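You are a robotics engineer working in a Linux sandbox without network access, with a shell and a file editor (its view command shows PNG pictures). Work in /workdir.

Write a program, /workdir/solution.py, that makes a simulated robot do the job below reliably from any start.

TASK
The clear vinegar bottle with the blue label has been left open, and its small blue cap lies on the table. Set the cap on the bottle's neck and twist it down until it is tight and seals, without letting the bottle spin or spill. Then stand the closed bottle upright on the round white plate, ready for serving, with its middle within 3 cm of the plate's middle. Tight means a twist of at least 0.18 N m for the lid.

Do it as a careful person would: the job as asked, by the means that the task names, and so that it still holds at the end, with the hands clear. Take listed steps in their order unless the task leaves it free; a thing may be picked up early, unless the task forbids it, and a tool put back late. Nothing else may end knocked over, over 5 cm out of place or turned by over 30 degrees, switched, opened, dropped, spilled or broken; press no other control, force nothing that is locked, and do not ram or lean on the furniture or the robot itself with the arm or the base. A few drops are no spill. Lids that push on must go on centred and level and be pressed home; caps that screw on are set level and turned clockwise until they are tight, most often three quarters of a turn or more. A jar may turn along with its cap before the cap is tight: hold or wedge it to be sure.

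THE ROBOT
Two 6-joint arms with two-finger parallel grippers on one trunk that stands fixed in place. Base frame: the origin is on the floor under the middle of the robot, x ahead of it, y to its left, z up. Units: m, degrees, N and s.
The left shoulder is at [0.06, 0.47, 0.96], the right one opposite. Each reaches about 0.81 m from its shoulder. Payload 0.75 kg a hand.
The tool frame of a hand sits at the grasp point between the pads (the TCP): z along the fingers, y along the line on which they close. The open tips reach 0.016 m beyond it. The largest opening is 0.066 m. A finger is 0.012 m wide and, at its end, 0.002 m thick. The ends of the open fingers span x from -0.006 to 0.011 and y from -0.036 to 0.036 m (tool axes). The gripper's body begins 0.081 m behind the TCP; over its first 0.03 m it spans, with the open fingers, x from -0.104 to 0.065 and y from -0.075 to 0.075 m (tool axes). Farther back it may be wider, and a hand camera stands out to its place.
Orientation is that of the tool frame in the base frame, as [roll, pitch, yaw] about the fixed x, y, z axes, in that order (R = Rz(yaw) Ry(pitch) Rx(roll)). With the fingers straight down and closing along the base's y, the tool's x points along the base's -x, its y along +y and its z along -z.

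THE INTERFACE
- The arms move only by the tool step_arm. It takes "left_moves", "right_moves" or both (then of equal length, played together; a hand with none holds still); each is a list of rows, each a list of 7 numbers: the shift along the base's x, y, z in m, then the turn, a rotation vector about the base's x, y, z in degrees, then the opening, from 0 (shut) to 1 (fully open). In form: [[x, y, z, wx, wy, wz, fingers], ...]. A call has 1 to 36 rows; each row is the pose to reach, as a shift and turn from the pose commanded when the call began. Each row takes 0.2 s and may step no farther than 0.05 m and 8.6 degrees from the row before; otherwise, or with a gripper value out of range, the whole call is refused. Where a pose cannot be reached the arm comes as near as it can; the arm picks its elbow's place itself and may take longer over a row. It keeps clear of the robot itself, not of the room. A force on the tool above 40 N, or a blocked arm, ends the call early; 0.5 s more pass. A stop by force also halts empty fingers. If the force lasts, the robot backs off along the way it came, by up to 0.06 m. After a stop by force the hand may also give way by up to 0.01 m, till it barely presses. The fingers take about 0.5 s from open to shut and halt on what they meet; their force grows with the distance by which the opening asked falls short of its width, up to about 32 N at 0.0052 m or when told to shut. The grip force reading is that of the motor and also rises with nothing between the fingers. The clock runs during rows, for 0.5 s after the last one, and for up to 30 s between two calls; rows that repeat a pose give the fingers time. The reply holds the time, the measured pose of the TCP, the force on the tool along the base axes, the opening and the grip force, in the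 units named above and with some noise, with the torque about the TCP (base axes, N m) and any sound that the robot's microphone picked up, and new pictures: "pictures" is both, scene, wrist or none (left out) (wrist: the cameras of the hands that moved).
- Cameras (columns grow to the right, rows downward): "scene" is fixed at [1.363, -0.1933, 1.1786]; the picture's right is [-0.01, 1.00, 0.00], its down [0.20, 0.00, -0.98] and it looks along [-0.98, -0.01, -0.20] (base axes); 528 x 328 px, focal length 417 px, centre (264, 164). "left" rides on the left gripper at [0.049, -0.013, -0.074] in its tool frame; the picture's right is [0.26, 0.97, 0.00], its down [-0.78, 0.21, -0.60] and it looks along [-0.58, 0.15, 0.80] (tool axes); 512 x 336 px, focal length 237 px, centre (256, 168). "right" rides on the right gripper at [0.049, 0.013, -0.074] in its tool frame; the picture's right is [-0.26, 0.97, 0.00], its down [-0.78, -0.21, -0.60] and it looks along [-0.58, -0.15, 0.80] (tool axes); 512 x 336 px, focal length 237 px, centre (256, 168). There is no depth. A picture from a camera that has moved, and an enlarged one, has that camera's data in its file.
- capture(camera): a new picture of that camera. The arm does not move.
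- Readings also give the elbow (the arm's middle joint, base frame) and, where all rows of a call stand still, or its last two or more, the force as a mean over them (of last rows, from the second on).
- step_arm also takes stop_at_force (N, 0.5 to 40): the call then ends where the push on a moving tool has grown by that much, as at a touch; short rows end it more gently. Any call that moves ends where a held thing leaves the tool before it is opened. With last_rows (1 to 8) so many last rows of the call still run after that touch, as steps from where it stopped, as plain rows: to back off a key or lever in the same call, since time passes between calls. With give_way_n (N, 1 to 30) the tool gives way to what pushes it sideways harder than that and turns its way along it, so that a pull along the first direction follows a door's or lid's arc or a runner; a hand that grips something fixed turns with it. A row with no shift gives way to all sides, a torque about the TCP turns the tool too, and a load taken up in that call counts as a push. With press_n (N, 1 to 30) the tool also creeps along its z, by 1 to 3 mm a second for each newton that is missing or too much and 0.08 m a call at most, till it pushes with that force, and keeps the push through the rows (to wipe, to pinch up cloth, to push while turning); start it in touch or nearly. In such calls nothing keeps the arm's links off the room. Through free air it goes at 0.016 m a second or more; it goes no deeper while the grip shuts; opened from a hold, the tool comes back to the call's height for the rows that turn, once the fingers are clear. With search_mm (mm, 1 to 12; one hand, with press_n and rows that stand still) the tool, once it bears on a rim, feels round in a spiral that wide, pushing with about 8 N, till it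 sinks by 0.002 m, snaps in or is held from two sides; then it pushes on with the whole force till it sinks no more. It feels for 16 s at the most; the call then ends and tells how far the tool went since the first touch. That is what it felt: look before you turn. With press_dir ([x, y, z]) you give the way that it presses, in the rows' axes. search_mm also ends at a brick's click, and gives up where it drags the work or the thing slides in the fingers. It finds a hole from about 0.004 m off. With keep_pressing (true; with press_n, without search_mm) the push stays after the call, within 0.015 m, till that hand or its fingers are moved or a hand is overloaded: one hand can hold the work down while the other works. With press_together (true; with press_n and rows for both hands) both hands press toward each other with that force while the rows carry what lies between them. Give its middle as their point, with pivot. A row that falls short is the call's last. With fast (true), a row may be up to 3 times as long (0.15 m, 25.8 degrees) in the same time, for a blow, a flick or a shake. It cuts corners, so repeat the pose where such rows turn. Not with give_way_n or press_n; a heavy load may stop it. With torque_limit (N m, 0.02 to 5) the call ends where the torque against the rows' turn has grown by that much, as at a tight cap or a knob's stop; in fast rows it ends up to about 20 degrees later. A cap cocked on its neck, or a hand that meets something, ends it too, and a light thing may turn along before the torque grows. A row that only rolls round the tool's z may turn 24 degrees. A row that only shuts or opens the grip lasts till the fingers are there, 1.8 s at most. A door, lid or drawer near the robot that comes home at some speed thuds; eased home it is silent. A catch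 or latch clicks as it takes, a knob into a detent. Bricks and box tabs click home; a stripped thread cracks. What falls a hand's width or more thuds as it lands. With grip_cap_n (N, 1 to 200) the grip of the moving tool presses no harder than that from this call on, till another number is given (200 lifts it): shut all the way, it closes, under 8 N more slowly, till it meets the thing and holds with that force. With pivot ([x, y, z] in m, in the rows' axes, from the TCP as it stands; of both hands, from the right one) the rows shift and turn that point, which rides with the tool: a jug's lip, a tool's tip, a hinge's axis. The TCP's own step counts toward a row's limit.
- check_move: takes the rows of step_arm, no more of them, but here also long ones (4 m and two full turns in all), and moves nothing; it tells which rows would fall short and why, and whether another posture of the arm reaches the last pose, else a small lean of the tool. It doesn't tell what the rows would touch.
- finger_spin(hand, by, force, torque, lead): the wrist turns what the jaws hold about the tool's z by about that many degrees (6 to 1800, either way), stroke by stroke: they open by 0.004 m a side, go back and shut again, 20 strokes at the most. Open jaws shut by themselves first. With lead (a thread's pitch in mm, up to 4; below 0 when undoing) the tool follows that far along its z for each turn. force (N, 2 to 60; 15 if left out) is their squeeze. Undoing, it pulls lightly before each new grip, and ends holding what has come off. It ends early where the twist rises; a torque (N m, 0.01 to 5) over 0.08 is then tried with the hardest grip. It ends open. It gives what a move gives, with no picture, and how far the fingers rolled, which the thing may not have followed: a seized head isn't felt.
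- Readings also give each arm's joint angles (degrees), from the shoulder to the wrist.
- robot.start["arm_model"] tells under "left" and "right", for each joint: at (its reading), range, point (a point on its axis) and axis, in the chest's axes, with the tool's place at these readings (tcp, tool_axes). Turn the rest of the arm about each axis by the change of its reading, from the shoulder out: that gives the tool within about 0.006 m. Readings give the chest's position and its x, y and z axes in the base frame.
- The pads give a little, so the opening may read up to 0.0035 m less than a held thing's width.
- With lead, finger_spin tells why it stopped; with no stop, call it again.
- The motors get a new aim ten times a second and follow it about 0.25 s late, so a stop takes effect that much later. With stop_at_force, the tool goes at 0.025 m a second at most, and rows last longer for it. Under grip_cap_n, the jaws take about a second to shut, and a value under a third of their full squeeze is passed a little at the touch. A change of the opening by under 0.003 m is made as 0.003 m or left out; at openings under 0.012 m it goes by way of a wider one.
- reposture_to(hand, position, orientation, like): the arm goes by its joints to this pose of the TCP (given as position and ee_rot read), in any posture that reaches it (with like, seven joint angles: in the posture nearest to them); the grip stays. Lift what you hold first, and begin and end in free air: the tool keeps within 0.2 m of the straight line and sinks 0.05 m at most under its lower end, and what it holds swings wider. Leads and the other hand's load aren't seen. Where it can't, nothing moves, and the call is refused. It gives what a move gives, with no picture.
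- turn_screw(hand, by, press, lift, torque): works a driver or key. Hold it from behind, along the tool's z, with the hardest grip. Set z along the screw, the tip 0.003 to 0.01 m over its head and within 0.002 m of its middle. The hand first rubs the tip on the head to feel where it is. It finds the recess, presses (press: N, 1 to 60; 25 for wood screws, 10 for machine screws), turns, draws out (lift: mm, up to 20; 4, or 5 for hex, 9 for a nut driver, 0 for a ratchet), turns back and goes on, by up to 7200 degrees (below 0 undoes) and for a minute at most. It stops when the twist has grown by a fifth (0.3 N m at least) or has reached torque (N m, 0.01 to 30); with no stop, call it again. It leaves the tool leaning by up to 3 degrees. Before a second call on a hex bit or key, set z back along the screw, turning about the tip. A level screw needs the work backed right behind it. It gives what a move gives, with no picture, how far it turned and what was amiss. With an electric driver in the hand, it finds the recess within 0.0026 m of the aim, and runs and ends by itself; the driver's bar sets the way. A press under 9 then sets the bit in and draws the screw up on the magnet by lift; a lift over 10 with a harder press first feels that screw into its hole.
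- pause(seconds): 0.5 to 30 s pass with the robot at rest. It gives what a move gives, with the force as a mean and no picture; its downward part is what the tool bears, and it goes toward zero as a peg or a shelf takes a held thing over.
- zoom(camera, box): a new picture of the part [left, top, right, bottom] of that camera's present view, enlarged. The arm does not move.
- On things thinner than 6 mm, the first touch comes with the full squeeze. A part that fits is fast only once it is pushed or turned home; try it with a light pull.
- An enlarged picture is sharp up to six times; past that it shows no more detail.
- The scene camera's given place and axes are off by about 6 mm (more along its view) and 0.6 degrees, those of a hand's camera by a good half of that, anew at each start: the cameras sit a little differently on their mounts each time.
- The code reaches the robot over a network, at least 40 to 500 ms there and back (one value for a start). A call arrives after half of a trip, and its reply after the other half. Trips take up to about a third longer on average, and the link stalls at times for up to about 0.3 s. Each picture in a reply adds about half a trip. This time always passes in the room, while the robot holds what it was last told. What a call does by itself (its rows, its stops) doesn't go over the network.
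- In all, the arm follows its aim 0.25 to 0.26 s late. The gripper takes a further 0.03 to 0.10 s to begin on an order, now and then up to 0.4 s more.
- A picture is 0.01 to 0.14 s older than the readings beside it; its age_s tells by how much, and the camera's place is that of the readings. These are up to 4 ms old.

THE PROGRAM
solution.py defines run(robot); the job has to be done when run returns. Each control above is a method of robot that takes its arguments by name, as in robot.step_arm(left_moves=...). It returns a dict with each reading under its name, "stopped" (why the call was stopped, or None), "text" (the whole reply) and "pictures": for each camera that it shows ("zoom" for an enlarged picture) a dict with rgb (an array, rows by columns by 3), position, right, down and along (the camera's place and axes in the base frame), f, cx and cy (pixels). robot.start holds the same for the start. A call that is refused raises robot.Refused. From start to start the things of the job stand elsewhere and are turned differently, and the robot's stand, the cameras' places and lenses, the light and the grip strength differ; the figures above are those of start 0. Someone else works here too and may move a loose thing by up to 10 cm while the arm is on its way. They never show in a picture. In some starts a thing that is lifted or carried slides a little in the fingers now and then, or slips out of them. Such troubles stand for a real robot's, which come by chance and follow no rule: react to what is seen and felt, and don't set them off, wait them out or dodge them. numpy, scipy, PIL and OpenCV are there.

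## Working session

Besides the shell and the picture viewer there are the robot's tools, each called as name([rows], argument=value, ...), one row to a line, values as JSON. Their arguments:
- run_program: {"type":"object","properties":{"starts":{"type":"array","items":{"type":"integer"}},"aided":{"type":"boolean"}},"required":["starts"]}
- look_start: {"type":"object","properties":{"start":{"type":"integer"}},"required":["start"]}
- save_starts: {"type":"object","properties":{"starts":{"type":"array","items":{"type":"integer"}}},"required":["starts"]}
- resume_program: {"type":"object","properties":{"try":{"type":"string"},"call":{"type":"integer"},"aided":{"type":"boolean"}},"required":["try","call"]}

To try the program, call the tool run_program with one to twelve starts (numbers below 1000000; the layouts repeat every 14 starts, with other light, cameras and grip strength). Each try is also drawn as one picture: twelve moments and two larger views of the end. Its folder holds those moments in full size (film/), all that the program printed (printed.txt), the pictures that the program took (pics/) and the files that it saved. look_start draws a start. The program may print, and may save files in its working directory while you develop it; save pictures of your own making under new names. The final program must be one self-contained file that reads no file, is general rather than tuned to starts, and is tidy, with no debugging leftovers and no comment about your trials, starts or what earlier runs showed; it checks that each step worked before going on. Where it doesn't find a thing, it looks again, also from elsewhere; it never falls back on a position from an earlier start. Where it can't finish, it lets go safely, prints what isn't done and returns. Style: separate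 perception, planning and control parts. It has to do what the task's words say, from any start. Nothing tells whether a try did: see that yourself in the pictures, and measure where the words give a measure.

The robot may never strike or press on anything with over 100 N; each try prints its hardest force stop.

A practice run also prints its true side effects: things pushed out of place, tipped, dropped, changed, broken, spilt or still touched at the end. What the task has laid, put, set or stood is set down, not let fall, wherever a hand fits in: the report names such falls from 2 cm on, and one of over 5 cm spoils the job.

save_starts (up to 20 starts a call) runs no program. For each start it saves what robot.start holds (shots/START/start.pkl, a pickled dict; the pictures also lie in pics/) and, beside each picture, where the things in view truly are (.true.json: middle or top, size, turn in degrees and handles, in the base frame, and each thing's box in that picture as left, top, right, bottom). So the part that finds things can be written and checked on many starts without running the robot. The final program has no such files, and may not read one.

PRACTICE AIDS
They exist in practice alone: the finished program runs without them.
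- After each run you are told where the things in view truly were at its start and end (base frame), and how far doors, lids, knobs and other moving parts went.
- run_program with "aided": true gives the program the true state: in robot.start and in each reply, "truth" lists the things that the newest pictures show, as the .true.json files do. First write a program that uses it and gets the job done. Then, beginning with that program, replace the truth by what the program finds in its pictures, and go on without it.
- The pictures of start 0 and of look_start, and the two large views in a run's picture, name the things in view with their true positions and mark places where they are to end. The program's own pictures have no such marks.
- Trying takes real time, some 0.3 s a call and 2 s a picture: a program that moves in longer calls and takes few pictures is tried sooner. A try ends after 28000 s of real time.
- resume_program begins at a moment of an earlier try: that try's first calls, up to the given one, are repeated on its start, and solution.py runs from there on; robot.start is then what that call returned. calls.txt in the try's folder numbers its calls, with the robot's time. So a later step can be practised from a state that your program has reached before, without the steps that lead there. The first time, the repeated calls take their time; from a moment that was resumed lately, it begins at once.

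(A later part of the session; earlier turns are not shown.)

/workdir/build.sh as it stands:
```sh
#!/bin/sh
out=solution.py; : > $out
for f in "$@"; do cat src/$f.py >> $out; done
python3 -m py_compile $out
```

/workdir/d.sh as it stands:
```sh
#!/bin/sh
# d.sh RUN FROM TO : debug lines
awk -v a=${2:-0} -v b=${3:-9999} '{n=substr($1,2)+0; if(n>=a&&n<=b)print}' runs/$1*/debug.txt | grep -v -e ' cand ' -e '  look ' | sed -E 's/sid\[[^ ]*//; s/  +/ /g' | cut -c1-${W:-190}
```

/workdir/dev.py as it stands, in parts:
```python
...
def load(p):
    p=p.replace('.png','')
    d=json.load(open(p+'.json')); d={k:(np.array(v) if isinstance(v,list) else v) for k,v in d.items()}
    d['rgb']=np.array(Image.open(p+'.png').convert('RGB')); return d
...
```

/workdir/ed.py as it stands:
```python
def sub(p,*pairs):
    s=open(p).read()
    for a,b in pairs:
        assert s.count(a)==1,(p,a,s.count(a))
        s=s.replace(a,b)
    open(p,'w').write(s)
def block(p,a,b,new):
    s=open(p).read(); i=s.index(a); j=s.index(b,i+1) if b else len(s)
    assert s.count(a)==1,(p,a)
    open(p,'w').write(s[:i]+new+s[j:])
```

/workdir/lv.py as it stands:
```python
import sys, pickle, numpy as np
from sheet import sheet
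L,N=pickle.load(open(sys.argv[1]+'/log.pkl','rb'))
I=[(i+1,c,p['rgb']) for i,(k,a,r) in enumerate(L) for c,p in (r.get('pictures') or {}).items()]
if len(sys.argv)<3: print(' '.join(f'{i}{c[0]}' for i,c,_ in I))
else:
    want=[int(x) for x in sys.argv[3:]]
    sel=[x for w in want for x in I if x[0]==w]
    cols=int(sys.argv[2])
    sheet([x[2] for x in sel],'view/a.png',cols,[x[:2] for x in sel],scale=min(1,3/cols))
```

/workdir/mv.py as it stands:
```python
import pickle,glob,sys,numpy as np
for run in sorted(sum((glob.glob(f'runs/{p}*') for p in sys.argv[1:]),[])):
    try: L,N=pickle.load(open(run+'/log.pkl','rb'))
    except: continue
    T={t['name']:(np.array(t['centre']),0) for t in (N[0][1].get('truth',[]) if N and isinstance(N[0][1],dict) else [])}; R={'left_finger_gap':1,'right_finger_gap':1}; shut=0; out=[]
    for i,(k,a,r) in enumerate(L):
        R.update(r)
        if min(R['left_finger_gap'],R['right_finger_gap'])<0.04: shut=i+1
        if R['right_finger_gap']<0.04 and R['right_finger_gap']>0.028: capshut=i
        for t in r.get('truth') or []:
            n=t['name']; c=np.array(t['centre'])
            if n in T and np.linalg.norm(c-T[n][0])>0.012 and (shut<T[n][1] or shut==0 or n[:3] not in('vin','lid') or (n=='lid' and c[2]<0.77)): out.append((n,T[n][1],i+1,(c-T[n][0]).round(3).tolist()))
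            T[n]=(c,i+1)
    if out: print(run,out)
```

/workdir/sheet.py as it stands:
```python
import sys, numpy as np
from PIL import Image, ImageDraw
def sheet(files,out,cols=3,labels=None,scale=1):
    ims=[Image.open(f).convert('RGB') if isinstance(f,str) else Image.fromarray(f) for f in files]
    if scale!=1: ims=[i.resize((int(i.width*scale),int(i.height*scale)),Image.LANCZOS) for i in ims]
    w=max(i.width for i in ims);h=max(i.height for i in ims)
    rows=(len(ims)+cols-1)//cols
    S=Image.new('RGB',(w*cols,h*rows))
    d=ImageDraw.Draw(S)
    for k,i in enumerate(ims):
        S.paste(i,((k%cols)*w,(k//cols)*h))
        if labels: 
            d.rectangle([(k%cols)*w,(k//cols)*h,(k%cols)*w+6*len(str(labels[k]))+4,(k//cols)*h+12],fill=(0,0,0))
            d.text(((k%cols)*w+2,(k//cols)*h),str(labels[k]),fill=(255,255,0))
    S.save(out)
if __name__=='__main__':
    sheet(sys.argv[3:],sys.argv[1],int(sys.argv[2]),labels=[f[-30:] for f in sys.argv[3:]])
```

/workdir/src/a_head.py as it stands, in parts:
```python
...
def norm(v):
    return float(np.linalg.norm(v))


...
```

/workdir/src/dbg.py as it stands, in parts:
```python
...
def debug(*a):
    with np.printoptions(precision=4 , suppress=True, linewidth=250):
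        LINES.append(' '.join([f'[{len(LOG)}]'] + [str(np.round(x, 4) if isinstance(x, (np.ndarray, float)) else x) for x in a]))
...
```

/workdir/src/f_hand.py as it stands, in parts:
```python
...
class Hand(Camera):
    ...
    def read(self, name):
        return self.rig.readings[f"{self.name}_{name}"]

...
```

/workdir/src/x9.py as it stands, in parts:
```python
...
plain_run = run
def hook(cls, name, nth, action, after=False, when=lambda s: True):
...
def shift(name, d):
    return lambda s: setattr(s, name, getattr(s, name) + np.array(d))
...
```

```bash
cd /workdir && python3 rep.py 027; python3 mv.py 027; ls shots | head -40; python3 - <<'E'
import json,glob,os
for s in sorted(os.listdir('shots'),key=int):
    T={}
    for f in glob.glob(f'shots/{s}/pics/*.true.json'):
        d=json.load(open(f))
        d=d if isinstance(d,list) else d.get('things',d)
        for t in d: T[t['name']]=t
    print(s,{k:(v.get('centre'),v.get('size')) for k,v in T.items() if k[:3] not in('vin','sid','lid')})
E
```

```text
027_start40 off 9 tilt(3, 168) F24 over4 screw@132 288/0.31 slide5@171 spin-13 lift117sc22 fin[-1 -8][-1 -9]
027_start41 off 5 tilt(4, 82) F31 over8 screw@164 270/0.31 spin0 lift113sc16 fin[-3  5][-4  3]
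027_start42 off 6 tilt(4, 224) F28 over7 slide32@36 screw@205 259/0.29 slide5@225 slide6@246 spin0 lift115sc19 fin[-1 -2][-3 -5]
027_start43 off 1 tilt(4, 71) F30 over7 slide27@68 screw@161 260/0.30 spin0 lift117sc25 fin[1 7][-1  1]
027_start44 off 9 tilt(4, 173) F26 over6 slide20@63 screw@156 264/0.30 slide7@174 slide6@197 spin0 lift115sc14 fin[ 2 -8][ 2 -9]
027_start45 off 6 tilt(2, 62) F25 over6 screw@130 264/0.30 spin0 lift117sc24 fin[-4  0][-5 -3]
027_start46 off 10 tilt(5, 232) F26 over7 screw@182 268/0.29 spin-1 lift113sc18 fin[10 -2][ 9 -4]
027_start47 off 8 tilt(3, 35) F27 over8 screw@199 264/0.32 spin-2 lift115sc20 fin[ 0 -8][ 0 -8]
027_start48 off 7 tilt(3, 207) F26 over8 screw@142 271/0.35 slide5@181 slide5@208 slide6@227 spin0 lift117sc19 fin[-2 -1][-4 -6]
027_start49 off 6 tilt(2, 111) F26 over10 screw@205 271/0.29 spin-1 lift115sc17 fin[ 6 -1][ 4 -5]
027_start50 off 2 tilt(6, 210) F27 over6 screw@186 272/0.31 slide6@205 spin-6 lift115sc19 fin[3 4][1 2]
027_start51 off 10 tilt(2, 158) F25 over6 screw@142 266/0.29 slide6@187 spin1 lift119sc21 fin[ 1 -7][  0 -10]
0
1
10
11
12
13
14
15
16
17
18
19
2
3
4
5
6
7
8
9
0 {}
1 {}
2 {}
3 {}
4 {}
5 {}
6 {}
7 {'water cup': ([0.568, 0.047, 0.774], [0.096, 0.059, 0.048])}
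8 {}
9 {}
10 {}
11 {}
12 {'cap': ([0.637, 0.471, 1.034], [0.034, 0.034, 0.02])}
13 {'cap': ([0.637, 0.521, 1.034], [0.034, 0.034, 0.02]), 'tamarind cup': ([0.633, 0.262, 0.772], [0.104, 0.064, 0.044]), 'water cup': ([0.618, 0.097, 0.774], [0.096, 0.059, 0.048]), 'garlic cup': ([0.625, 0.37, 0.77], [0.096, 0.059, 0.041])}
14 {}
15 {}
16 {}
17 {}
18 {}
19 {}
```

View /workdir/runs/027_start49/film.png

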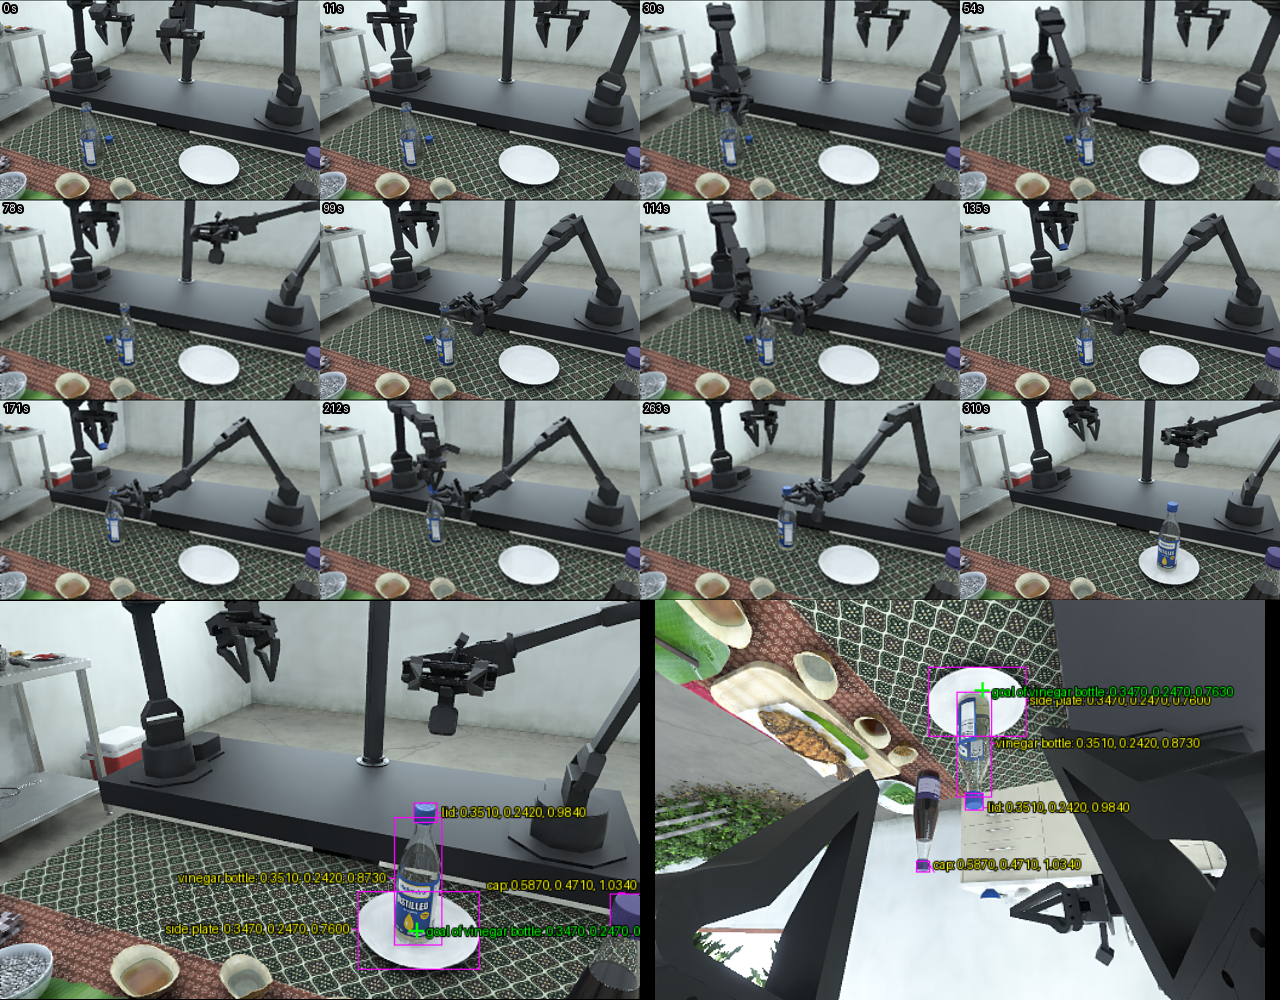

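```bash
cd /workdir && cat > rel.py <<'E'
import pickle,sys,glob,re,numpy as np
for run in sorted(sum((glob.glob(f'runs/{p}*') for p in sys.argv[1:]),[])):
    L,N=pickle.load(open(run+'/log.pkl','rb'))
    D=open(run+'/debug.txt').read()
    m=re.findall(r'\[(\d+)\] SCREWED',D)
    if not m: continue
    n=int(m[-1]); out=[]
    for i,(k,a,r) in enumerate(L):
        T={t['name'][:3]:t for t in r.get('truth') or []}
        if i>=n and 'lid' in T and 'vin' in T and r.get('pictures'):
            out.append((round((T['lid']['yaw']-T['vin']['yaw']+180)%360-180),round(np.linalg.norm(np.subtract(T['lid']['centre'],T['vin']['centre']))*1000)))
    o=np.array(out)
    print(run[5:],out[0],out[-1],'range',np.ptp(o[:,0]), re.findall(r'turn \d+ (\S+)',D)[-7:])
E
python3 rel.py 025 027
```

```text
025_start20 (69, 112) (70, 111) range 2 ['0.13', '0.24', '0.24', '0.2', '0.2', '0.09', '0.32']
025_start24 (-56, 112) (-56, 111) range 0 ['0.07', '0.05', '0.19', '0.31', '0.26', '0.35', '0.36']
025_start25 (-50, 111) (-49, 111) range 1 ['0.06', '0.05', '0.05', '0.13', '0.23', '0.32', '0.34']
025_start28 (-164, 111) (-164, 111) range 1 ['0.06', '0.05', '0.26', '0.3', '0.3', '0.28', '0.35']
025_start29 (72, 112) (71, 111) range 1 ['0.07', '0.07', '0.08', '0.12', '0.25', '0.32', '0.31']
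025_start34 (62, 111) (61, 111) range 1 ['0.02', '0.02', '0.0', '0.05', '0.24', '0.32', '0.33']
025_start35 (-177, 112) (-176, 111) range 1 ['0.1', '0.09', '0.16', '0.19', '0.3', '0.31', '0.33']
025_start36 (137, 112) (137, 111) range 1 ['0.03', '0.02', '0.1', '0.25', '0.25', '0.32', '0.31']
025_start37 (32, 111) (33, 111) range 1 ['0.04', '0.03', '0.01', '0.16', '0.28', '0.24', '0.39']
025_start38 (-37, 111) (-37, 111) range 1 ['0.05', '0.09', '0.05', '0.15', '0.23', '0.32', '0.3']
027_start40 (-56, 112) (-56, 111) range 1 ['0.15', '0.25', '0.23', '0.23', '0.18', '0.32', '0.31']
027_start41 (-126, 111) (-125, 111) range 1 ['0.01', '0.02', '0.1', '0.17', '0.28', '0.29', '0.34']
027_start42 (-177, 111) (-177, 111) range 1 ['0.08', '0.03', '0.07', '0.2', '0.22', '0.28', '0.31']
027_start43 (109, 111) (108, 111) range 1 ['0.05', '0.04', '0.02', '0.12', '0.25', '0.31', '0.29']
027_start44 (-93, 111) (-92, 111) range 1 ['0.09', '0.09', '0.09', '0.15', '0.24', '0.28', '0.32']
027_start45 (65, 111) (66, 111) range 1 ['0.03', '0.02', '0.04', '0.19', '0.23', '0.29', '0.32']
027_start46 (-174, 111) (-175, 111) range 1 ['0.03', '0.03', '0.04', '0.1', '0.22', '0.28', '0.3']
027_start47 (-132, 112) (-131, 111) range 1 ['0.02', '0.25', '0.25', '0.29', '0.28', '0.3', '0.35']
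027_start48 (74, 111) (75, 111) range 1 ['0.06', '0.07', '0.09', '0.3', '0.23', '0.32', '0.4']
027_start49 (-164, 111) (-163, 111) range 2 ['0.1', '0.26', '0.28', '0.26', '0.27', '0.24', '0.35']
027_start50 (115, 111) (115, 111) range 1 ['0.12', '0.23', '0.24', '0.25', '0.22', '0.3', '0.32']
027_start51 (49, 111) (49, 111) range 1 ['0.04', '0.03', '0.04', '0.07', '0.22', '0.29', '0.31']
```

```bash
cd /workdir && python3 - <<'E'
from ed import *
block('src/x9.py',"    if n == 1: hook(Bottle","    plain_run(robot)","""    if n == 1: hook(Bottle, 'sight', 1, shift('ring', [0.08, 0.05, 0]))
    if n == 2: hook(Bottle, 'sight', 2, shift('ring', [-0.07, -0.05, 0]))
    if n == 3: hook(Bottle, 'sight', 4, shift('ring', [0.04, 0.02, 0]))
    if n == 5: hook(Bottle, 'sight', 3, shift('ring', [-0.05, 0.07, 0]))
    if n == 6: hook(Bottle, 'sight', 1, shift('ring', [0.04, -0.09, 0]))
    if n == 13: hook(Cap, 'approach', 1, drop)
    if n == 12: hook(Cap, 'approach', 1, drop)
    if n == 10: hook(Cap, 'approach', 1, drop)
""")
E
./build.sh a_head dbg b_view c_fit d_find e_plan f_hand g_job x9; tail -15 solution.py
```

```text
    for _ in range(4): h.nudge(-0.003 * UP)
    h.rig.left.capture(); print('cocked', truth(h.rig))
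def run(robot):
    global CAP_REACH
    c = [t['centre'] for t in robot.start['truth'] if t['name'].startswith('vin')][0]
    n = int(np.argmin(apart(np.array(LAYOUTS), c)))
    if n == 1: hook(Bottle, 'sight', 1, shift('ring', [0.08, 0.05, 0]))
    if n == 2: hook(Bottle, 'sight', 2, shift('ring', [-0.07, -0.05, 0]))
    if n == 3: hook(Bottle, 'sight', 4, shift('ring', [0.04, 0.02, 0]))
    if n == 5: hook(Bottle, 'sight', 3, shift('ring', [-0.05, 0.07, 0]))
    if n == 6: hook(Bottle, 'sight', 1, shift('ring', [0.04, -0.09, 0]))
    if n == 13: hook(Cap, 'approach', 1, drop)
    if n == 12: hook(Cap, 'approach', 1, drop)
    if n == 10: hook(Cap, 'approach', 1, drop)
    plain_run(robot)
```

run_program(starts=[1,2,3,5,6,13,12,10], aided=true)

```text
start 1: the program ran to its end; ended at 248 s after 231 calls; force stops 0; side effects: none; picture: runs/028_start1/film.png
truly, at the start (base frame, m): vinegar bottle middle [0.375, 0.007, 0.866], turned 137.0 degrees; side plate middle [0.401, 0.299, 0.76], turned -30.0 degrees; lid middle [0.44, -0.15, 0.759], turned -90.0 degrees
truly, at the end (base frame, m): vinegar bottle middle [0.399, 0.293, 0.873], turned -172.0 degrees; side plate middle [0.401, 0.299, 0.76], turned -30.0 degrees; lid middle [0.399, 0.293, 0.984], turned -80.0 degrees; cap middle [0.687, 0.471, 1.034], turned -90.0 degrees
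Setback: the bottle's neck is not where it was.
Done: the cap is tight and the bottle stands on the plate.

start 2: the program ran to its end; ended at 393 s after 289 calls; force stops 0; side effects: none; picture: runs/028_start2/film.png
truly, at the start (base frame, m): vinegar bottle middle [0.425, -0.003, 0.866], turned -37.0 degrees; side plate middle [0.366, 0.193, 0.76], turned 160.0 degrees; lid middle [0.39, -0.2, 0.759], turned -90.0 degrees
truly, at the end (base frame, m): vinegar bottle middle [0.366, 0.194, 0.873], turned -8.0 degrees; side plate middle [0.366, 0.193, 0.76], turned 160.0 degrees; lid middle [0.366, 0.194, 0.984], turned -123.0 degrees; cap middle [0.637, 0.421, 1.034], turned -90.0 degrees
Setback: the bottle's neck is not where it was.
Done: the cap is tight and the bottle stands on the plate.

start 3: the program ran to its end; ended at 270 s after 265 calls; force stops 0; side effects: none; picture: runs/028_start3/film.png
truly, at the start (base frame, m): vinegar bottle middle [0.317, -0.046, 0.866], turned 156.0 degrees; side plate middle [0.318, 0.205, 0.76], turned 99.0 degrees; lid middle [0.39, -0.2, 0.759], turned -90.0 degrees
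truly, at the end (base frame, m): vinegar bottle middle [0.313, 0.198, 0.873], turned -163.0 degrees; side plate middle [0.318, 0.205, 0.76], turned 99.0 degrees; lid middle [0.313, 0.198, 0.984], turned -108.0 degrees
Setback: the bottle's neck is not where it was.
Done: the cap is tight and the bottle stands on the plate.

start 5: the program ran to its end; ended at 469 s after 321 calls; force stops 0; side effects: none; picture: runs/028_start5/film.png
truly, at the start (base frame, m): vinegar bottle middle [0.518, -0.2, 0.866], turned -31.0 degrees; side plate middle [0.416, 0.072, 0.76], turned 40.0 degrees; lid middle [0.44, -0.2, 0.759], turned -90.0 degrees
truly, at the end (base frame, m): vinegar bottle middle [0.419, 0.064, 0.873], turned 4.0 degrees; side plate middle [0.416, 0.072, 0.76], turned 40.0 degrees; lid middle [0.419, 0.064, 0.984], turned -120.0 degrees
Setback: the bottle's neck is not where it was.
Done: the cap is tight and the bottle stands on the plate.

start 6: the program ran to its end; ended at 284 s after 227 calls; force stops 0; side effects: none; picture: runs/028_start6/film.png
truly, at the start (base frame, m): vinegar bottle middle [0.293, 0.005, 0.866], turned 153.0 degrees; side plate middle [0.384, 0.265, 0.76], turned -18.0 degrees; lid middle [0.39, -0.15, 0.759], turned -90.0 degrees
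truly, at the end (base frame, m): vinegar bottle middle [0.382, 0.261, 0.873], turned -152.0 degrees; side plate middle [0.384, 0.265, 0.76], turned -18.0 degrees; lid middle [0.382, 0.261, 0.984], turned -81.0 degrees; cap middle [0.637, 0.471, 1.034], turned -90.0 degrees
Setback: the bottle's neck is not where it was.
Done: the cap is tight and the bottle stands on the plate.

start 13: the program ran to its end; ended at 185 s after 165 calls; force stops 0; side effects: none; picture: runs/028_start13/film.png
truly, at the start (base frame, m): vinegar bottle middle [0.404, 0.036, 0.866], turned -3.0 degrees; side plate middle [0.309, 0.237, 0.76], turned -10.0 degrees; lid middle [0.39, -0.1, 0.759], turned -90.0 degrees; cap middle [0.637, 0.521, 1.034], turned -90.0 degrees; tamarind cup middle [0.633, 0.262, 0.772], turned -104.0 degrees; water cup middle [0.618, 0.097, 0.774], turned -122.0 degrees; garlic cup middle [0.625, 0.37, 0.77], turned 28.0 degrees
truly, at the end (base frame, m): vinegar bottle middle [0.28, -0.083, 0.866], turned -17.0 degrees; side plate middle [0.309, 0.237, 0.76], turned -10.0 degrees; lid middle [0.242, -0.144, 0.766], turned -45.0 degrees
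dropped vin[0.28,-0.082,0.867]t0y-17 sid[0.309,0.237,0.76]t0y-10 lid[0.242,-0.144,0.766]t90y-45
Setback: the cap is not in the fingers.
Not done: the cap is not tight and the bottle is not served, as the cap is nowhere to be seen.

start 12: the program ran to its end; ended at 594 s after 627 calls; force stops 0; side effects: vinegar/cap was dropped, not set down; picture: runs/028_start12/film.png
truly, at the start (base frame, m): vinegar bottle middle [0.392, 0.006, 0.866], turned -66.0 degrees; side plate middle [0.304, 0.182, 0.76], turned -171.0 degrees; lid middle [0.39, -0.15, 0.759], turned -90.0 degrees; cap middle [0.637, 0.471, 1.034], turned -90.0 degrees
truly, at the end (base frame, m): vinegar bottle middle [0.29, -0.072, 0.866], turned -82.0 degrees; side plate middle [0.304, 0.182, 0.76], turned -171.0 degrees; lid middle [0.237, -0.224, 0.759], turned -144.0 degrees
dropped vin[0.3,-0.126,0.867]t0y-82 sid[0.304,0.182,0.76]t0y-171 lid[0.273,-0.183,0.759]t180y-39
Setback: the cap is not in the fingers.
Setback: the cap did not drop onto the neck.
Setback: the cap did not drop onto the neck.
Setback: the cap did not drop onto the neck.
Setback: the cap did not drop onto the neck.
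Setback: the right hand was stopped (stopped in row 5 (right hand): the held thing left the tool; the commanded pose is now the measured one).
Setback: the right hand was stopped (stopped in row 13 (right hand): the held thing left the tool; the commanded pose is now the measured one).
Setback: the fingers missed the cap.
Not done: the cap is not tight and the bottle is not served, as there were too many setbacks.

start 10: the program ran to its end; ended at 160 s after 148 calls; force stops 0; side effects: none; picture: runs/028_start10/film.png
truly, at the start (base frame, m): vinegar bottle middle [0.309, -0.043, 0.866], turned -105.0 degrees; side plate middle [0.334, 0.332, 0.76], turned -148.0 degrees; lid middle [0.39, -0.15, 0.759], turned -90.0 degrees
truly, at the end (base frame, m): vinegar bottle middle [0.274, -0.077, 0.866], turned -107.0 degrees; side plate middle [0.334, 0.332, 0.76], turned -148.0 degrees; lid middle [0.253, -0.112, 0.766], turned -32.0 degrees
dropped vin[0.274,-0.077,0.867]t0y-107 sid[0.334,0.332,0.76]t0y-148 lid[0.253,-0.112,0.766]t90y-32
Setback: the cap is not in the fingers.
Not done: the cap is not tight and the bottle is not served, as the cap is nowhere to be seen.
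```

```bash
cd /workdir && cat > cih.py <<'E'
import glob,re,sys,numpy as np
for run in sorted(sum((glob.glob(f'runs/{p}*') for p in sys.argv[1:]),[])):
    try: D=open(run+'/debug.txt').read()
    except: continue
    v=[(m[0],np.array(m[1].split(),float)) for m in re.findall(r'\[(\d+)\] CAP IN HAND \[(.*?)\]',D)]
    tl=re.findall(r'CAP IN HAND.*lid\[.*?\]t(\d+)',D)
    if v: print(run[5:],' '.join(f"{n}:{(p-v[0][1]).round(1).tolist()}" for n,p in v[1:]),tl)
E
python3 cih.py 022 023 025 027
```

```text
022_start10 103:[0.1, 0.0, -0.3] 112:[0.0, -0.1, 0.1] ['0', '17', '3']
022_start11 125:[-0.1, 0.0, 0.2] 134:[-0.1, 0.0, -0.1] ['1', '33', '3']
022_start13 117:[-0.4, -0.3, 0.3] 126:[-0.1, -0.1, -0.1] ['0', '26', '4']
022_start2 90:[-0.3, 0.0, 2.3] 99:[0.4, -0.1, 3.3] ['1', '25', '2']
022_start3 96:[-0.5, 0.2, 2.7] 105:[-0.4, -0.1, 2.9] ['2', '19', '2']
022_start6 80:[0.0, 0.0, -0.3] 89:[0.1, 0.0, -0.3] ['0', '17', '3']
022_start8 138:[0.2, 0.2, -0.4] 147:[0.0, 0.0, -0.1] ['1', '28', '3']
022_start9 94:[-0.2, 0.1, 0.6] 103:[0.0, 0.0, 0.1] ['0', '32', '3']
023_start20 82:[0.3, 0.0, -0.6] 91:[0.1, 0.0, -0.3] ['1', '18', '2']
023_start21 200:[0.0, 0.0, -0.1] 209:[-0.2, 0.2, 0.4] ['0', '25', '3']
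023_start22 134:[0.2, 0.0, 1.0] 143:[0.1, 0.1, 1.0] ['0', '28', '3']
023_start23 90:[0.1, 0.1, -0.3] 99:[0.0, 0.1, 0.1] ['0', '31', '2']
023_start24 111:[0.1, 0.1, 0.0] 120:[-0.4, -0.1, 0.8] ['1', '18', '3']
023_start25 120:[-0.3, -0.2, 0.8] 129:[-0.1, -0.3, 0.2] ['1', '32', '4']
023_start26 106:[0.1, 0.0, -0.3] 115:[-0.1, 0.2, 0.1] ['1', '23', '3']
023_start27 109:[-0.1, -0.1, -0.2] 118:[0.0, 0.0, -0.1] ['1', '26', '2']
023_start28 135:[-0.1, -0.1, 0.0] 144:[0.0, -0.1, -0.3] ['0', '24', '3']
023_start29 86:[0.2, -0.1, 0.0] 95:[0.9, -0.1, 3.4] ['1', '22', '3']
023_start32 128:[0.1, 0.0, -0.3] 137:[0.0, 0.0, 0.1] ['0', '18', '2']
023_start33 137:[-0.5, 0.2, 0.4] 146:[-0.3, 0.0, 0.4] ['1', '18', '2']
025_start20 82:[0.0, 0.1, -0.1] 91:[-0.1, -0.1, 0.2] ['0', '18', '3']
025_start24 108:[-0.2, 0.1, 0.2] 117:[-0.1, -0.1, 0.4] ['1', '17', '4']
025_start25 124:[-0.2, 0.0, 0.1] 136:[-0.1, 0.1, -0.4] ['0', '32', '2']
025_start28 133:[0.0, 0.0, 0.0] 142:[0.0, 0.0, -0.1] ['0', '25', '3']
025_start29 97:[-0.3, -0.1, 1.0] 109:[0.9, -0.1, 0.1] ['1', '22', '2']
025_start34 80:[0.1, 0.2, -0.3] 89:[0.0, -0.1, -0.1] ['0', '17', '2']
025_start35 137:[0.0, 0.0, 0.0] 146:[0.0, 0.0, -0.1] ['0', '26', '3']
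025_start36 158:[-0.1, 0.0, 0.0] 167:[0.2, 0.0, -0.6] ['0', '28', '3']
025_start37 89:[0.0, -0.1, 0.2] 98:[0.0, -0.2, -0.2] ['0', '31', '3']
025_start38 107:[-0.1, 0.0, -0.2] 119:[0.0, -0.2, -0.1] ['0', '17', '2']
027_start40 85:[-0.2, 0.0, 0.3] 94:[-0.1, 0.1, 0.5] ['1', '24', '3']
027_start41 108:[-0.1, -0.3, -0.1] 117:[0.0, -0.2, -0.1] ['0', '25', '3']
027_start42 152:[0.1, 0.0, -0.2] 161:[0.1, 0.0, -0.1] ['0', '22', '3']
027_start43 106:[-0.2, -0.1, 0.0] 118:[-0.2, -0.1, 0.3] ['0', '22', '2']
027_start44 105:[-0.2, 0.0, 0.3] 114:[-0.2, 0.0, 0.3] ['0', '25', '2']
027_start45 80:[-0.2, 0.2, 0.1] 89:[-0.1, 0.0, -0.2] ['0', '18', '2']
027_start46 129:[0.2, 0.2, 0.3] 138:[0.1, 0.1, 0.4] ['2', '18', '2']
027_start47 138:[-0.2, 0.3, 0.2] 150:[0.1, 0.1, -0.4] ['0', '18', '2']
027_start48 85:[0.1, 0.4, -0.6] 94:[0.1, 0.1, 2.3] ['1', '18', '2']
027_start49 139:[0.2, 0.0, 1.7] 148:[0.5, -0.1, 1.3] ['0', '25', '3']
027_start50 131:[-0.2, -0.1, 0.2] 143:[0.2, -0.2, -0.7] ['0', '28', '2']
027_start51 93:[-0.2, 0.0, 0.6] 102:[-0.1, 0.0, 0.7] ['0', '32', '2']
```

```bash
cd /workdir && cat > sl.py <<'E'
import glob,re,sys,numpy as np
for run in sorted(sum((glob.glob(f'runs/{p}*') for p in sys.argv[1:]),[]),key=lambda r:(int(r.split('start')[1]),r)):
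    try: D=open(run+'/debug.txt').read().split('\n')
    except: continue
    ev=[];prev=None;cp=None
    for l in D:
        m=re.match(r'\[(\d+)\] ring \[.*?\] \[.*?\] (\S+) \[(.*?)\] (\S+)',l)
        if m and float(m[4])<0.034:
            x=float(m[3].split()[0])
            if prev is not None and prev-x>2.5: ev.append(f'B{prev-x:.0f}@{m[1]}')
            prev=x
        elif m: prev=None
        m=re.match(r'\[(\d+)\] CAP IN HAND \[(.*?)\]',l)
        if m:
            z=float(m[2].split()[2])
            if cp is None: ev.append(f'cap@{m[1]}')
            elif z-cp>1.5: ev.append(f'C{z-cp:.0f}@{m[1]}')
            cp=z
        m=re.match(r'\[(\d+)\] (SPOT|SCREWED|DOWN)',l)
        if m: ev.append(f'{m[2][:2].lower()}@{m[1]}')
    print(run[5:],' '.join(ev))
E
python3 sl.py 020 021 022 023 024 025 027 028 | cut -c1-200
```

```text
020_start1 
021_start1 cap@50 sp@55 do@73 sc@136 do@184
028_start1 cap@63 sp@68 do@86 sc@155 do@219
021_start2 cap@56 sp@60 do@81 C2@99 sc@160 B7@175 do@181
022_start2 cap@56 sp@60 do@81 C2@90 sc@151 B7@164 do@172 B6@186 do@193 B3@226 B3@241 do@248 B6@262 do@268 do@295
028_start2 cap@69 sp@73 B23@81 do@83 do@108 sc@175 B8@192 do@199 B8@214 do@221 do@277
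021_start3 cap@51 sp@55 do@69 sc@139 B6@151 do@156 B7@170 do@175 B5@189 do@196 do@240
022_start3 cap@51 sp@55 B26@61 do@63 do@85 C3@96 sc@151 do@207
028_start3 cap@68 sp@72 B27@76 do@78 B25@92 do@94 do@120 sc@196 do@253
028_start5 sp@54 B3@66 do@78 cap@134 sp@139 B30@143 do@145 do@172 sc@238 B5@254 do@262 B4@295 do@309
022_start6 cap@51 sp@55 do@70 sc@135 do@197
028_start6 cap@62 sp@67 do@83 sc@152 do@215
021_start7 sp@31 B26@37 do@37 B4@50 B26@54 do@54 do@77 cap@134 sp@138 do@160 sc@219 B6@231 do@236 do@291
022_start8 do@51 sp@59 do@75 cap@99 sp@104 do@126 sc@190 B3@204 do@212 B6@229 do@236 do@286
022_start9 cap@50 sp@55 do@83 sc@146 B6@162 do@170 do@251
020_start10 
021_start10 sp@37 do@51 cap@74 sp@79 do@93 sc@178 do@225 do@277
022_start10 sp@36 do@51 cap@72 sp@76 do@92 sc@150 do@229
028_start10 sp@36 do@53 cap@74 sp@78 do@94
022_start11 sp@43 do@62 cap@83 sp@89 do@115 sc@184 do@255
021_start12 cap@59 sp@63 do@83 sc@152 do@194
028_start12 cap@54 sp@59 B3@67 do@79 sp@121 B3@135 do@142 sp@167 do@182 B27@198 do@200 do@224 C8@466 sp@562 do@576
022_start13 sp@44 do@59 cap@80 sp@85 do@107 sc@179 do@237
028_start13 sp@40 do@55 cap@78 sp@84 do@106
023_start20 cap@50 sp@55 do@71 sc@144 do@206
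025_start20 cap@52 sp@56 do@71 sc@143 do@207
023_start21 sp@31 do@49 cap@103 sp@107 B28@115 do@117 B3@135 do@142 B27@159 do@161 do@190 sc@252 B5@284 do@291 B6@306 do@313 do@360
023_start22 do@51 sp@59 do@75 cap@96 sp@101 do@123 sc@189 B6@234 do@236
023_start23 cap@52 sp@56 do@80 sc@146 do@206
023_start24 sp@39 do@55 cap@78 sp@83 do@101 sc@158 B5@193 do@203 do@284
025_start24 sp@39 do@55 cap@77 sp@81 do@99 sc@168 B7@184 do@192 do@269
023_start25 sp@38 do@58 cap@79 sp@85 do@111 sc@171 do@234
025_start25 sp@37 do@56 cap@80 sp@86 do@114 sc@185 do@262 do@400 do@449
023_start26 cap@54 sp@58 B28@64 do@66 do@95 sc@158 B4@171 do@178 B6@192 do@199 do@261
023_start27 sp@36 do@51 cap@72 sp@78 do@100 sc@162 do@223
023_start28 sp@32 do@48 cap@99 sp@103 do@125 sc@192 do@234 do@302
025_start28 sp@30 do@46 cap@98 sp@102 do@124 sc@187 do@258
023_start29 cap@52 sp@57 B5@65 do@76 C3@95 sc@143 B3@206 do@333
025_start29 cap@51 sp@56 B22@60 do@62 do@88 sc@160 B5@176 do@183 B7@198 do@205 B7@221 do@228 B4@262 do@277 do@311
023_start32 do@47 sp@55 do@76 cap@96 sp@101 do@119 sc@189 do@247
023_start33 sp@31 do@56 cap@107 sp@112 do@128 sc@199 do@248
025_start34 cap@50 sp@54 do@69 sc@129 do@202
025_start35 sp@31 do@49 cap@104 sp@108 do@128 sc@223 do@294
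025_start36 do@50 sp@59 do@76 cap@99 sp@103 B30@113 do@115 do@147 sc@208 B6@228 do@237 do@284
025_start37 cap@50 sp@54 do@80 sc@138 do@198
025_start38 sp@37 do@52 cap@73 sp@77 do@95 sc@163 do@235
027_start40 cap@51 sp@57 do@74 sc@132 B5@171 do@178 do@211
027_start41 sp@36 do@51 cap@72 sp@77 do@99 sc@164 do@223
027_start42 sp@30 B32@36 do@38 do@65 cap@118 sp@122 do@142 sc@205 B5@225 do@233 B6@246 do@253 do@309
027_start43 cap@53 sp@58 B27@68 do@70 do@96 sc@161 do@226
027_start44 cap@51 sp@55 B20@63 do@65 do@95 sc@156 B7@174 do@182 B6@197 do@204 B3@225 B3@238 do@254 do@281
027_start45 cap@53 sp@57 do@71 sc@130 do@188
027_start46 do@47 sp@55 do@77 cap@98 sp@103 do@119 sc@182 do@238
027_start47 sp@30 do@54 cap@108 sp@113 do@129 sc@199 do@245
027_start48 cap@53 sp@57 do@73 C3@94 sc@142 B5@181 do@195 B5@208 do@214 B6@227 do@233 do@265
027_start49 sp@30 do@48 cap@102 sp@106 do@128 C2@139 sc@205 do@266
027_start50 B3@41 do@48 sp@57 do@73 cap@95 sp@99 do@121 sc@186 B6@205 do@214 B4@247 do@258 do@285
027_start51 cap@57 sp@61 do@83 sc@142 B6@187 do@193 do@222
```

```bash
cd /workdir && W=150 ./d.sh 028_start12 108 175 | grep -v move | head -60; python3 lv.py runs/028_start12 | cut -c1-900; W=150 ./d.sh 028_start13 116 175 | grep -v move | head -40
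```

```text
[109] side [ 0.3017 -0.1209 0.9669] 0.816 vin[0.299,-0.127,0.868]t0y-82 lid[0.273,-0.183,0.759]t180y-39
[109] lift 0.0095 4.327107
[110] plate [0.3011 0.18 0.77 ] 0.47802383
[110] FOUND plate scene [0.3011 0.18 0.757 ] vin[0.299,-0.127,0.868]t0y-82 lid[0.273,-0.183,0.759]t180y-39
[112] confirm [ 0.3269 -0.0008 0.759 ] 0.1682
[113] confirm [0.4085 0.3749 0.759 ] 0.1642
[114] confirm [ 0.2812 -0.1093 0.759 ] 0.1921
[117] confirm [ 0.2758 -0.1771 0.759 ] 0.4821
[117] FOUND cap right [ 0.2758 -0.1771 0.759 ] vin[0.299,-0.127,0.868]t0y-82 lid[0.273,-0.183,0.759]t180y-39
[120] confirm [ 0.2765 -0.1772 0.759 ] 0.5629
[120] FOUND cap right [ 0.2765 -0.1772 0.759 ] vin[0.299,-0.127,0.868]t0y-82 lid[0.273,-0.183,0.759]t180y-39
[121] plate [0.301 0.1805 0.77 ] 0.4689316
[121] FOUND plate scene [0.301 0.1805 0.757 ] vin[0.299,-0.127,0.868]t0y-82 lid[0.273,-0.183,0.759]t180y-39
[121] SPOT [ 0.283 -0.01 ]
[123] ring [ 0.3006 -0.1213 0.9661] [-1. -0.8] 0.9279 [14.5 0. 2.7] 0.0242 vin[0.298,-0.126,0.867]t0y-82 lid[0.273,-0.183,0.759]t180y-39
[125] ring [ 0.3012 -0.1223 0.9739] [-0.9 -0.6] 0.932 [14.5 0. 2.6] 0.0242 vin[0.299,-0.128,0.875]t0y-82 lid[0.273,-0.183,0.759]t180y-39
[127] ring [ 0.2999 -0.1222 0.979 ] [-1.3 0.2] 0.8877 [14.4 0.1 2.6] 0.0242 vin[0.298,-0.129,0.88]t1y-82 lid[0.273,-0.183,0.759]t180y-39
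[129] ring [ 0.2939 -0.0904 0.9838] [-1.6 0.3] 0.8936 [14.4 0.1 2.6] 0.0242 vin[0.293,-0.098,0.885]t1y-82 lid[0.273,-0.183,0.759]t180y-39
[131] ring [ 0.2869 -0.0629 0.9833] [-1.5 0. ] 0.9022 [14.5 0. 2.5] 0.0242 vin[0.286,-0.07,0.884]t1y-81 lid[0.273,-0.183,0.759]t180y-39
[133] ring [ 0.283 -0.0368 0.9826] [-1.3 0.5] 0.9091 [14.4 0. 2.6] 0.0242 vin[0.281,-0.044,0.884]t1y-80 lid[0.273,-0.183,0.759]t180y-39
[135] ring [ 0.2769 -0.0056 0.9808] [-2.4 1.6] 0.7501 [11.6 -0.1 -0.5] 0.0231 vin[0.276,-0.014,0.882]t2y-79 lid[0.273,-0.183,0.759]t180y-39
[140] ring [ 0.2764 -0.0074 0.9664] [-2.6 1.2] 0.7365 [11.5 -0.1 -0.1] 0.0232 vin[0.276,-0.015,0.867]t2y-79 lid[0.273,-0.183,0.759]t180y-39
[142] ring [ 0.2774 -0.0064 0.9663] [-2.3 1.3] 0.7414 [11.5 -0. -0.1] 0.0232 vin[0.277,-0.014,0.867]t2y-79 lid[0.273,-0.183,0.759]t180y-39
[142] DOWN 0.001 vin[0.277,-0.014,0.867]t2y-79 lid[0.273,-0.183,0.759]t180y-39
[145] TOP [ 0.276 -0.0048 0.9663] 0.5475 vin[0.277,-0.014,0.867]t2y-79 lid[0.273,-0.183,0.759]t180y-39
[148] confirm [ 0.2769 -0.1778 0.759 ] 0.4894
[148] FOUND cap right [ 0.2769 -0.1778 0.759 ] vin[0.277,-0.014,0.867]t2y-79 lid[0.273,-0.183,0.759]t180y-39
[153] cap [ 0.2749 -0.1748 0.7609] 0.6068 [ -1.2 3.7 151.3] vin[0.277,-0.014,0.867]t2y-79 lid[0.273,-0.183,0.759]t180y-39
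[155] cap [ 0.2734 -0.174 0.7612] 0.5928 [ 1. 1.4 82.2] vin[0.277,-0.014,0.867]t2y-79 lid[0.273,-0.183,0.759]t180y-39
[157] cap [ 0.2726 -0.1736 0.7611] 0.5679 [ 0.7 0.7 37.2] vin[0.277,-0.014,0.867]t2y-79 lid[0.273,-0.183,0.759]t180y-39
[159] cap [ 0.272 -0.1729 0.7607] 0.6403 [ 1. 1. 12.7] vin[0.277,-0.014,0.867]t2y-79 lid[0.273,-0.183,0.759]t180y-39
[163] CAP IN HAND [-0.4 -0.5 12. ] 0.7058 0.0302 vin[0.276,-0.014,0.867]t2y-79 lid[0.275,-0.179,0.795]t180y-39
[167] plate [0.3029 0.1747 0.77 ] 0.6732456
[167] FOUND plate scene [0.3029 0.1747 0.757 ] vin[0.276,-0.014,0.867]t1y-79 lid[0.227,-0.113,1.124]t162y-16
[167] SPOT [ 0.283 -0.08 ]
[169] ring [ 0.2757 -0.0039 0.968 ] [-2.3 1.6] 0.7406 [11.4 0.1 -1.1] 0.0232 vin[0.276,-0.013,0.867]t2y-78 lid[0.227,-0.113,1.125]t162y-16
[171] ring [ 0.275 -0.0038 0.9735] [-3. 2.2] 0.7447 [11.5 0.1 -1.1] 0.0231 vin[0.276,-0.014,0.872]t2y-78 lid[0.227,-0.113,1.126]t162y-16
[173] ring [ 0.2731 -0.002 0.9793] [-4.2 3.3] 0.7241 [11.5 0.1 -1.1] 0.0231 vin[0.276,-0.014,0.878]t4y-79 lid[0.227,-0.113,1.127]t162y-16
[175] ring [ 0.2675 -0.019 0.9807] [-4.4 3.7] 0.7224 [11.5 0. -1.2] 0.0231 vin[0.271,-0.032,0.88]t4y-79 lid[0.227,-0.113,1.127]t162y-16
3l 4r 5s 6s 7z 8z 10r 11z 17l 19l 21l 23l 27l 30l 31r 32z 33s 34s 35z 37r 38z 43r 45r 48r 50r 54r 59s 61l 63l 65l 67l 69l 71l 73l 77l 79l 82l 87l 90l 91r 93r 94z 98s 99r 107l 108l 109z 110s 111s 112z 113z 114z 116r 117z 119r 120z 121s 123l 125l 127l 129l 131l 133l 135l 140l 142l 144r 145z 147r 148z 153r 155r 157r 159r 163r 167s 169l 171l 173l 175l 177l 180l 182l 187l 189l 192l 194l 196l 198l 200l 204l 207l 210l 212l 214l 216l 218l 222l 224l 227l 230l 233l 234r 236r 237z 243r 246l 247z 249l 250z 252l 253z 255l 256z 258l 259z 261l 262z 264l 265z 267l 268z 271l 274l 277l 280l 281r 283r 284z 290r 293l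 294z 296l 297z 299l 300z 302l 303z 305l 306z 308l 309z 311l 312z 314l 315z 317l 318z 323l 327s 328z 330r 331z 332z 333z 334s 335z 339l 341l 343l 345l 349l 352l 353r 354z 357l 359l 362l 363r 364r 365z 371r 374l 375z 377l 378z 380l 381z 383l 384z 386l 387z 389l 390z 392l 393z 395l 396z 398l 399z 
[116] CAP IN HAND [ 0.2 -0.5 12.3] 0.5492 0.0304 vin[0.28,-0.082,0.867]t0y-17 lid[0.256,-0.093,1.14]t26y-13
[119] TOP [ 0.2808 -0.0815 0.9662] 0.7215 vin[0.28,-0.082,0.867]t0y-17 lid[0.224,-0.185,1.132]t19y-16
[119] FAULT
[129] friction [-0.020660271506984285, 0.0729701792180235, 0.060726349796068446]
[129] SETBACK the cap is not in the fingers
[133] ring [ 0.2813 -0.0813 0.9674] [-0. -1.2] 0.9151 [14.3 0.2 1. ] 0.0232 vin[0.28,-0.082,0.868]t0y-17 lid[0.242,-0.144,0.766]t90y-45
[135] side [ 0.2813 -0.0811 0.9678] 0.8521 vin[0.28,-0.082,0.868]t0y-17 lid[0.242,-0.144,0.766]t90y-45
[135] lift 0.0095 3.863704
[136] plate [0.3072 0.2437 0.77 ] 0.9257395
[136] FOUND plate scene [0.3072 0.2437 0.757 ] vin[0.28,-0.082,0.868]t0y-17 lid[0.242,-0.144,0.766]t90y-45
[138] confirm [ 0.2319 -0.1367 0.759 ] 0.0962
[139] confirm [ 0.2705 -0.0785 0.759 ] 0.1195
[140] confirm [0.2282 0.0023 0.759 ] 0.0558
[143] confirm [ 0.2391 -0.1454 0.759 ] 0.0555
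[152] confirm [ 0.2404 -0.1415 0.759 ] 0.0438
[153] confirm [0.2899 0.1733 0.759 ] 0.0279
[154] confirm [ 0.2929 -0.0845 0.759 ] 0.0513
[157] confirm [ 0.2404 -0.1467 0.759 ] 0.0834
[158] confirm [ 0.2709 -0.0851 0.759 ] 0.0856
[162] ring [ 0.2804 -0.0826 0.9661] [0. 0.] 0.8868 [8.4 0.4 1. ] 0.066 vin[0.28,-0.083,0.866]t0y-17 lid[0.242,-0.144,0.766]t90y-45
```

```bash
cd /workdir && python3 - <<'E'
import pickle
from sheet import sheet
out=[];lab=[]
for run,want in (('runs/028_start12',[38,45,117,120,155,157]),('runs/028_start13',[142,143,152]),):
    L,N=pickle.load(open(run+'/log.pkl','rb'))
    for w in want:
        for c,p in (L[w-1][2].get('pictures') or {}).items(): out.append(p['rgb']); lab.append((run[-2:],w))
sheet(out,'view/a.png',3,lab,scale=0.85)
E
```

```text
(no output)
```

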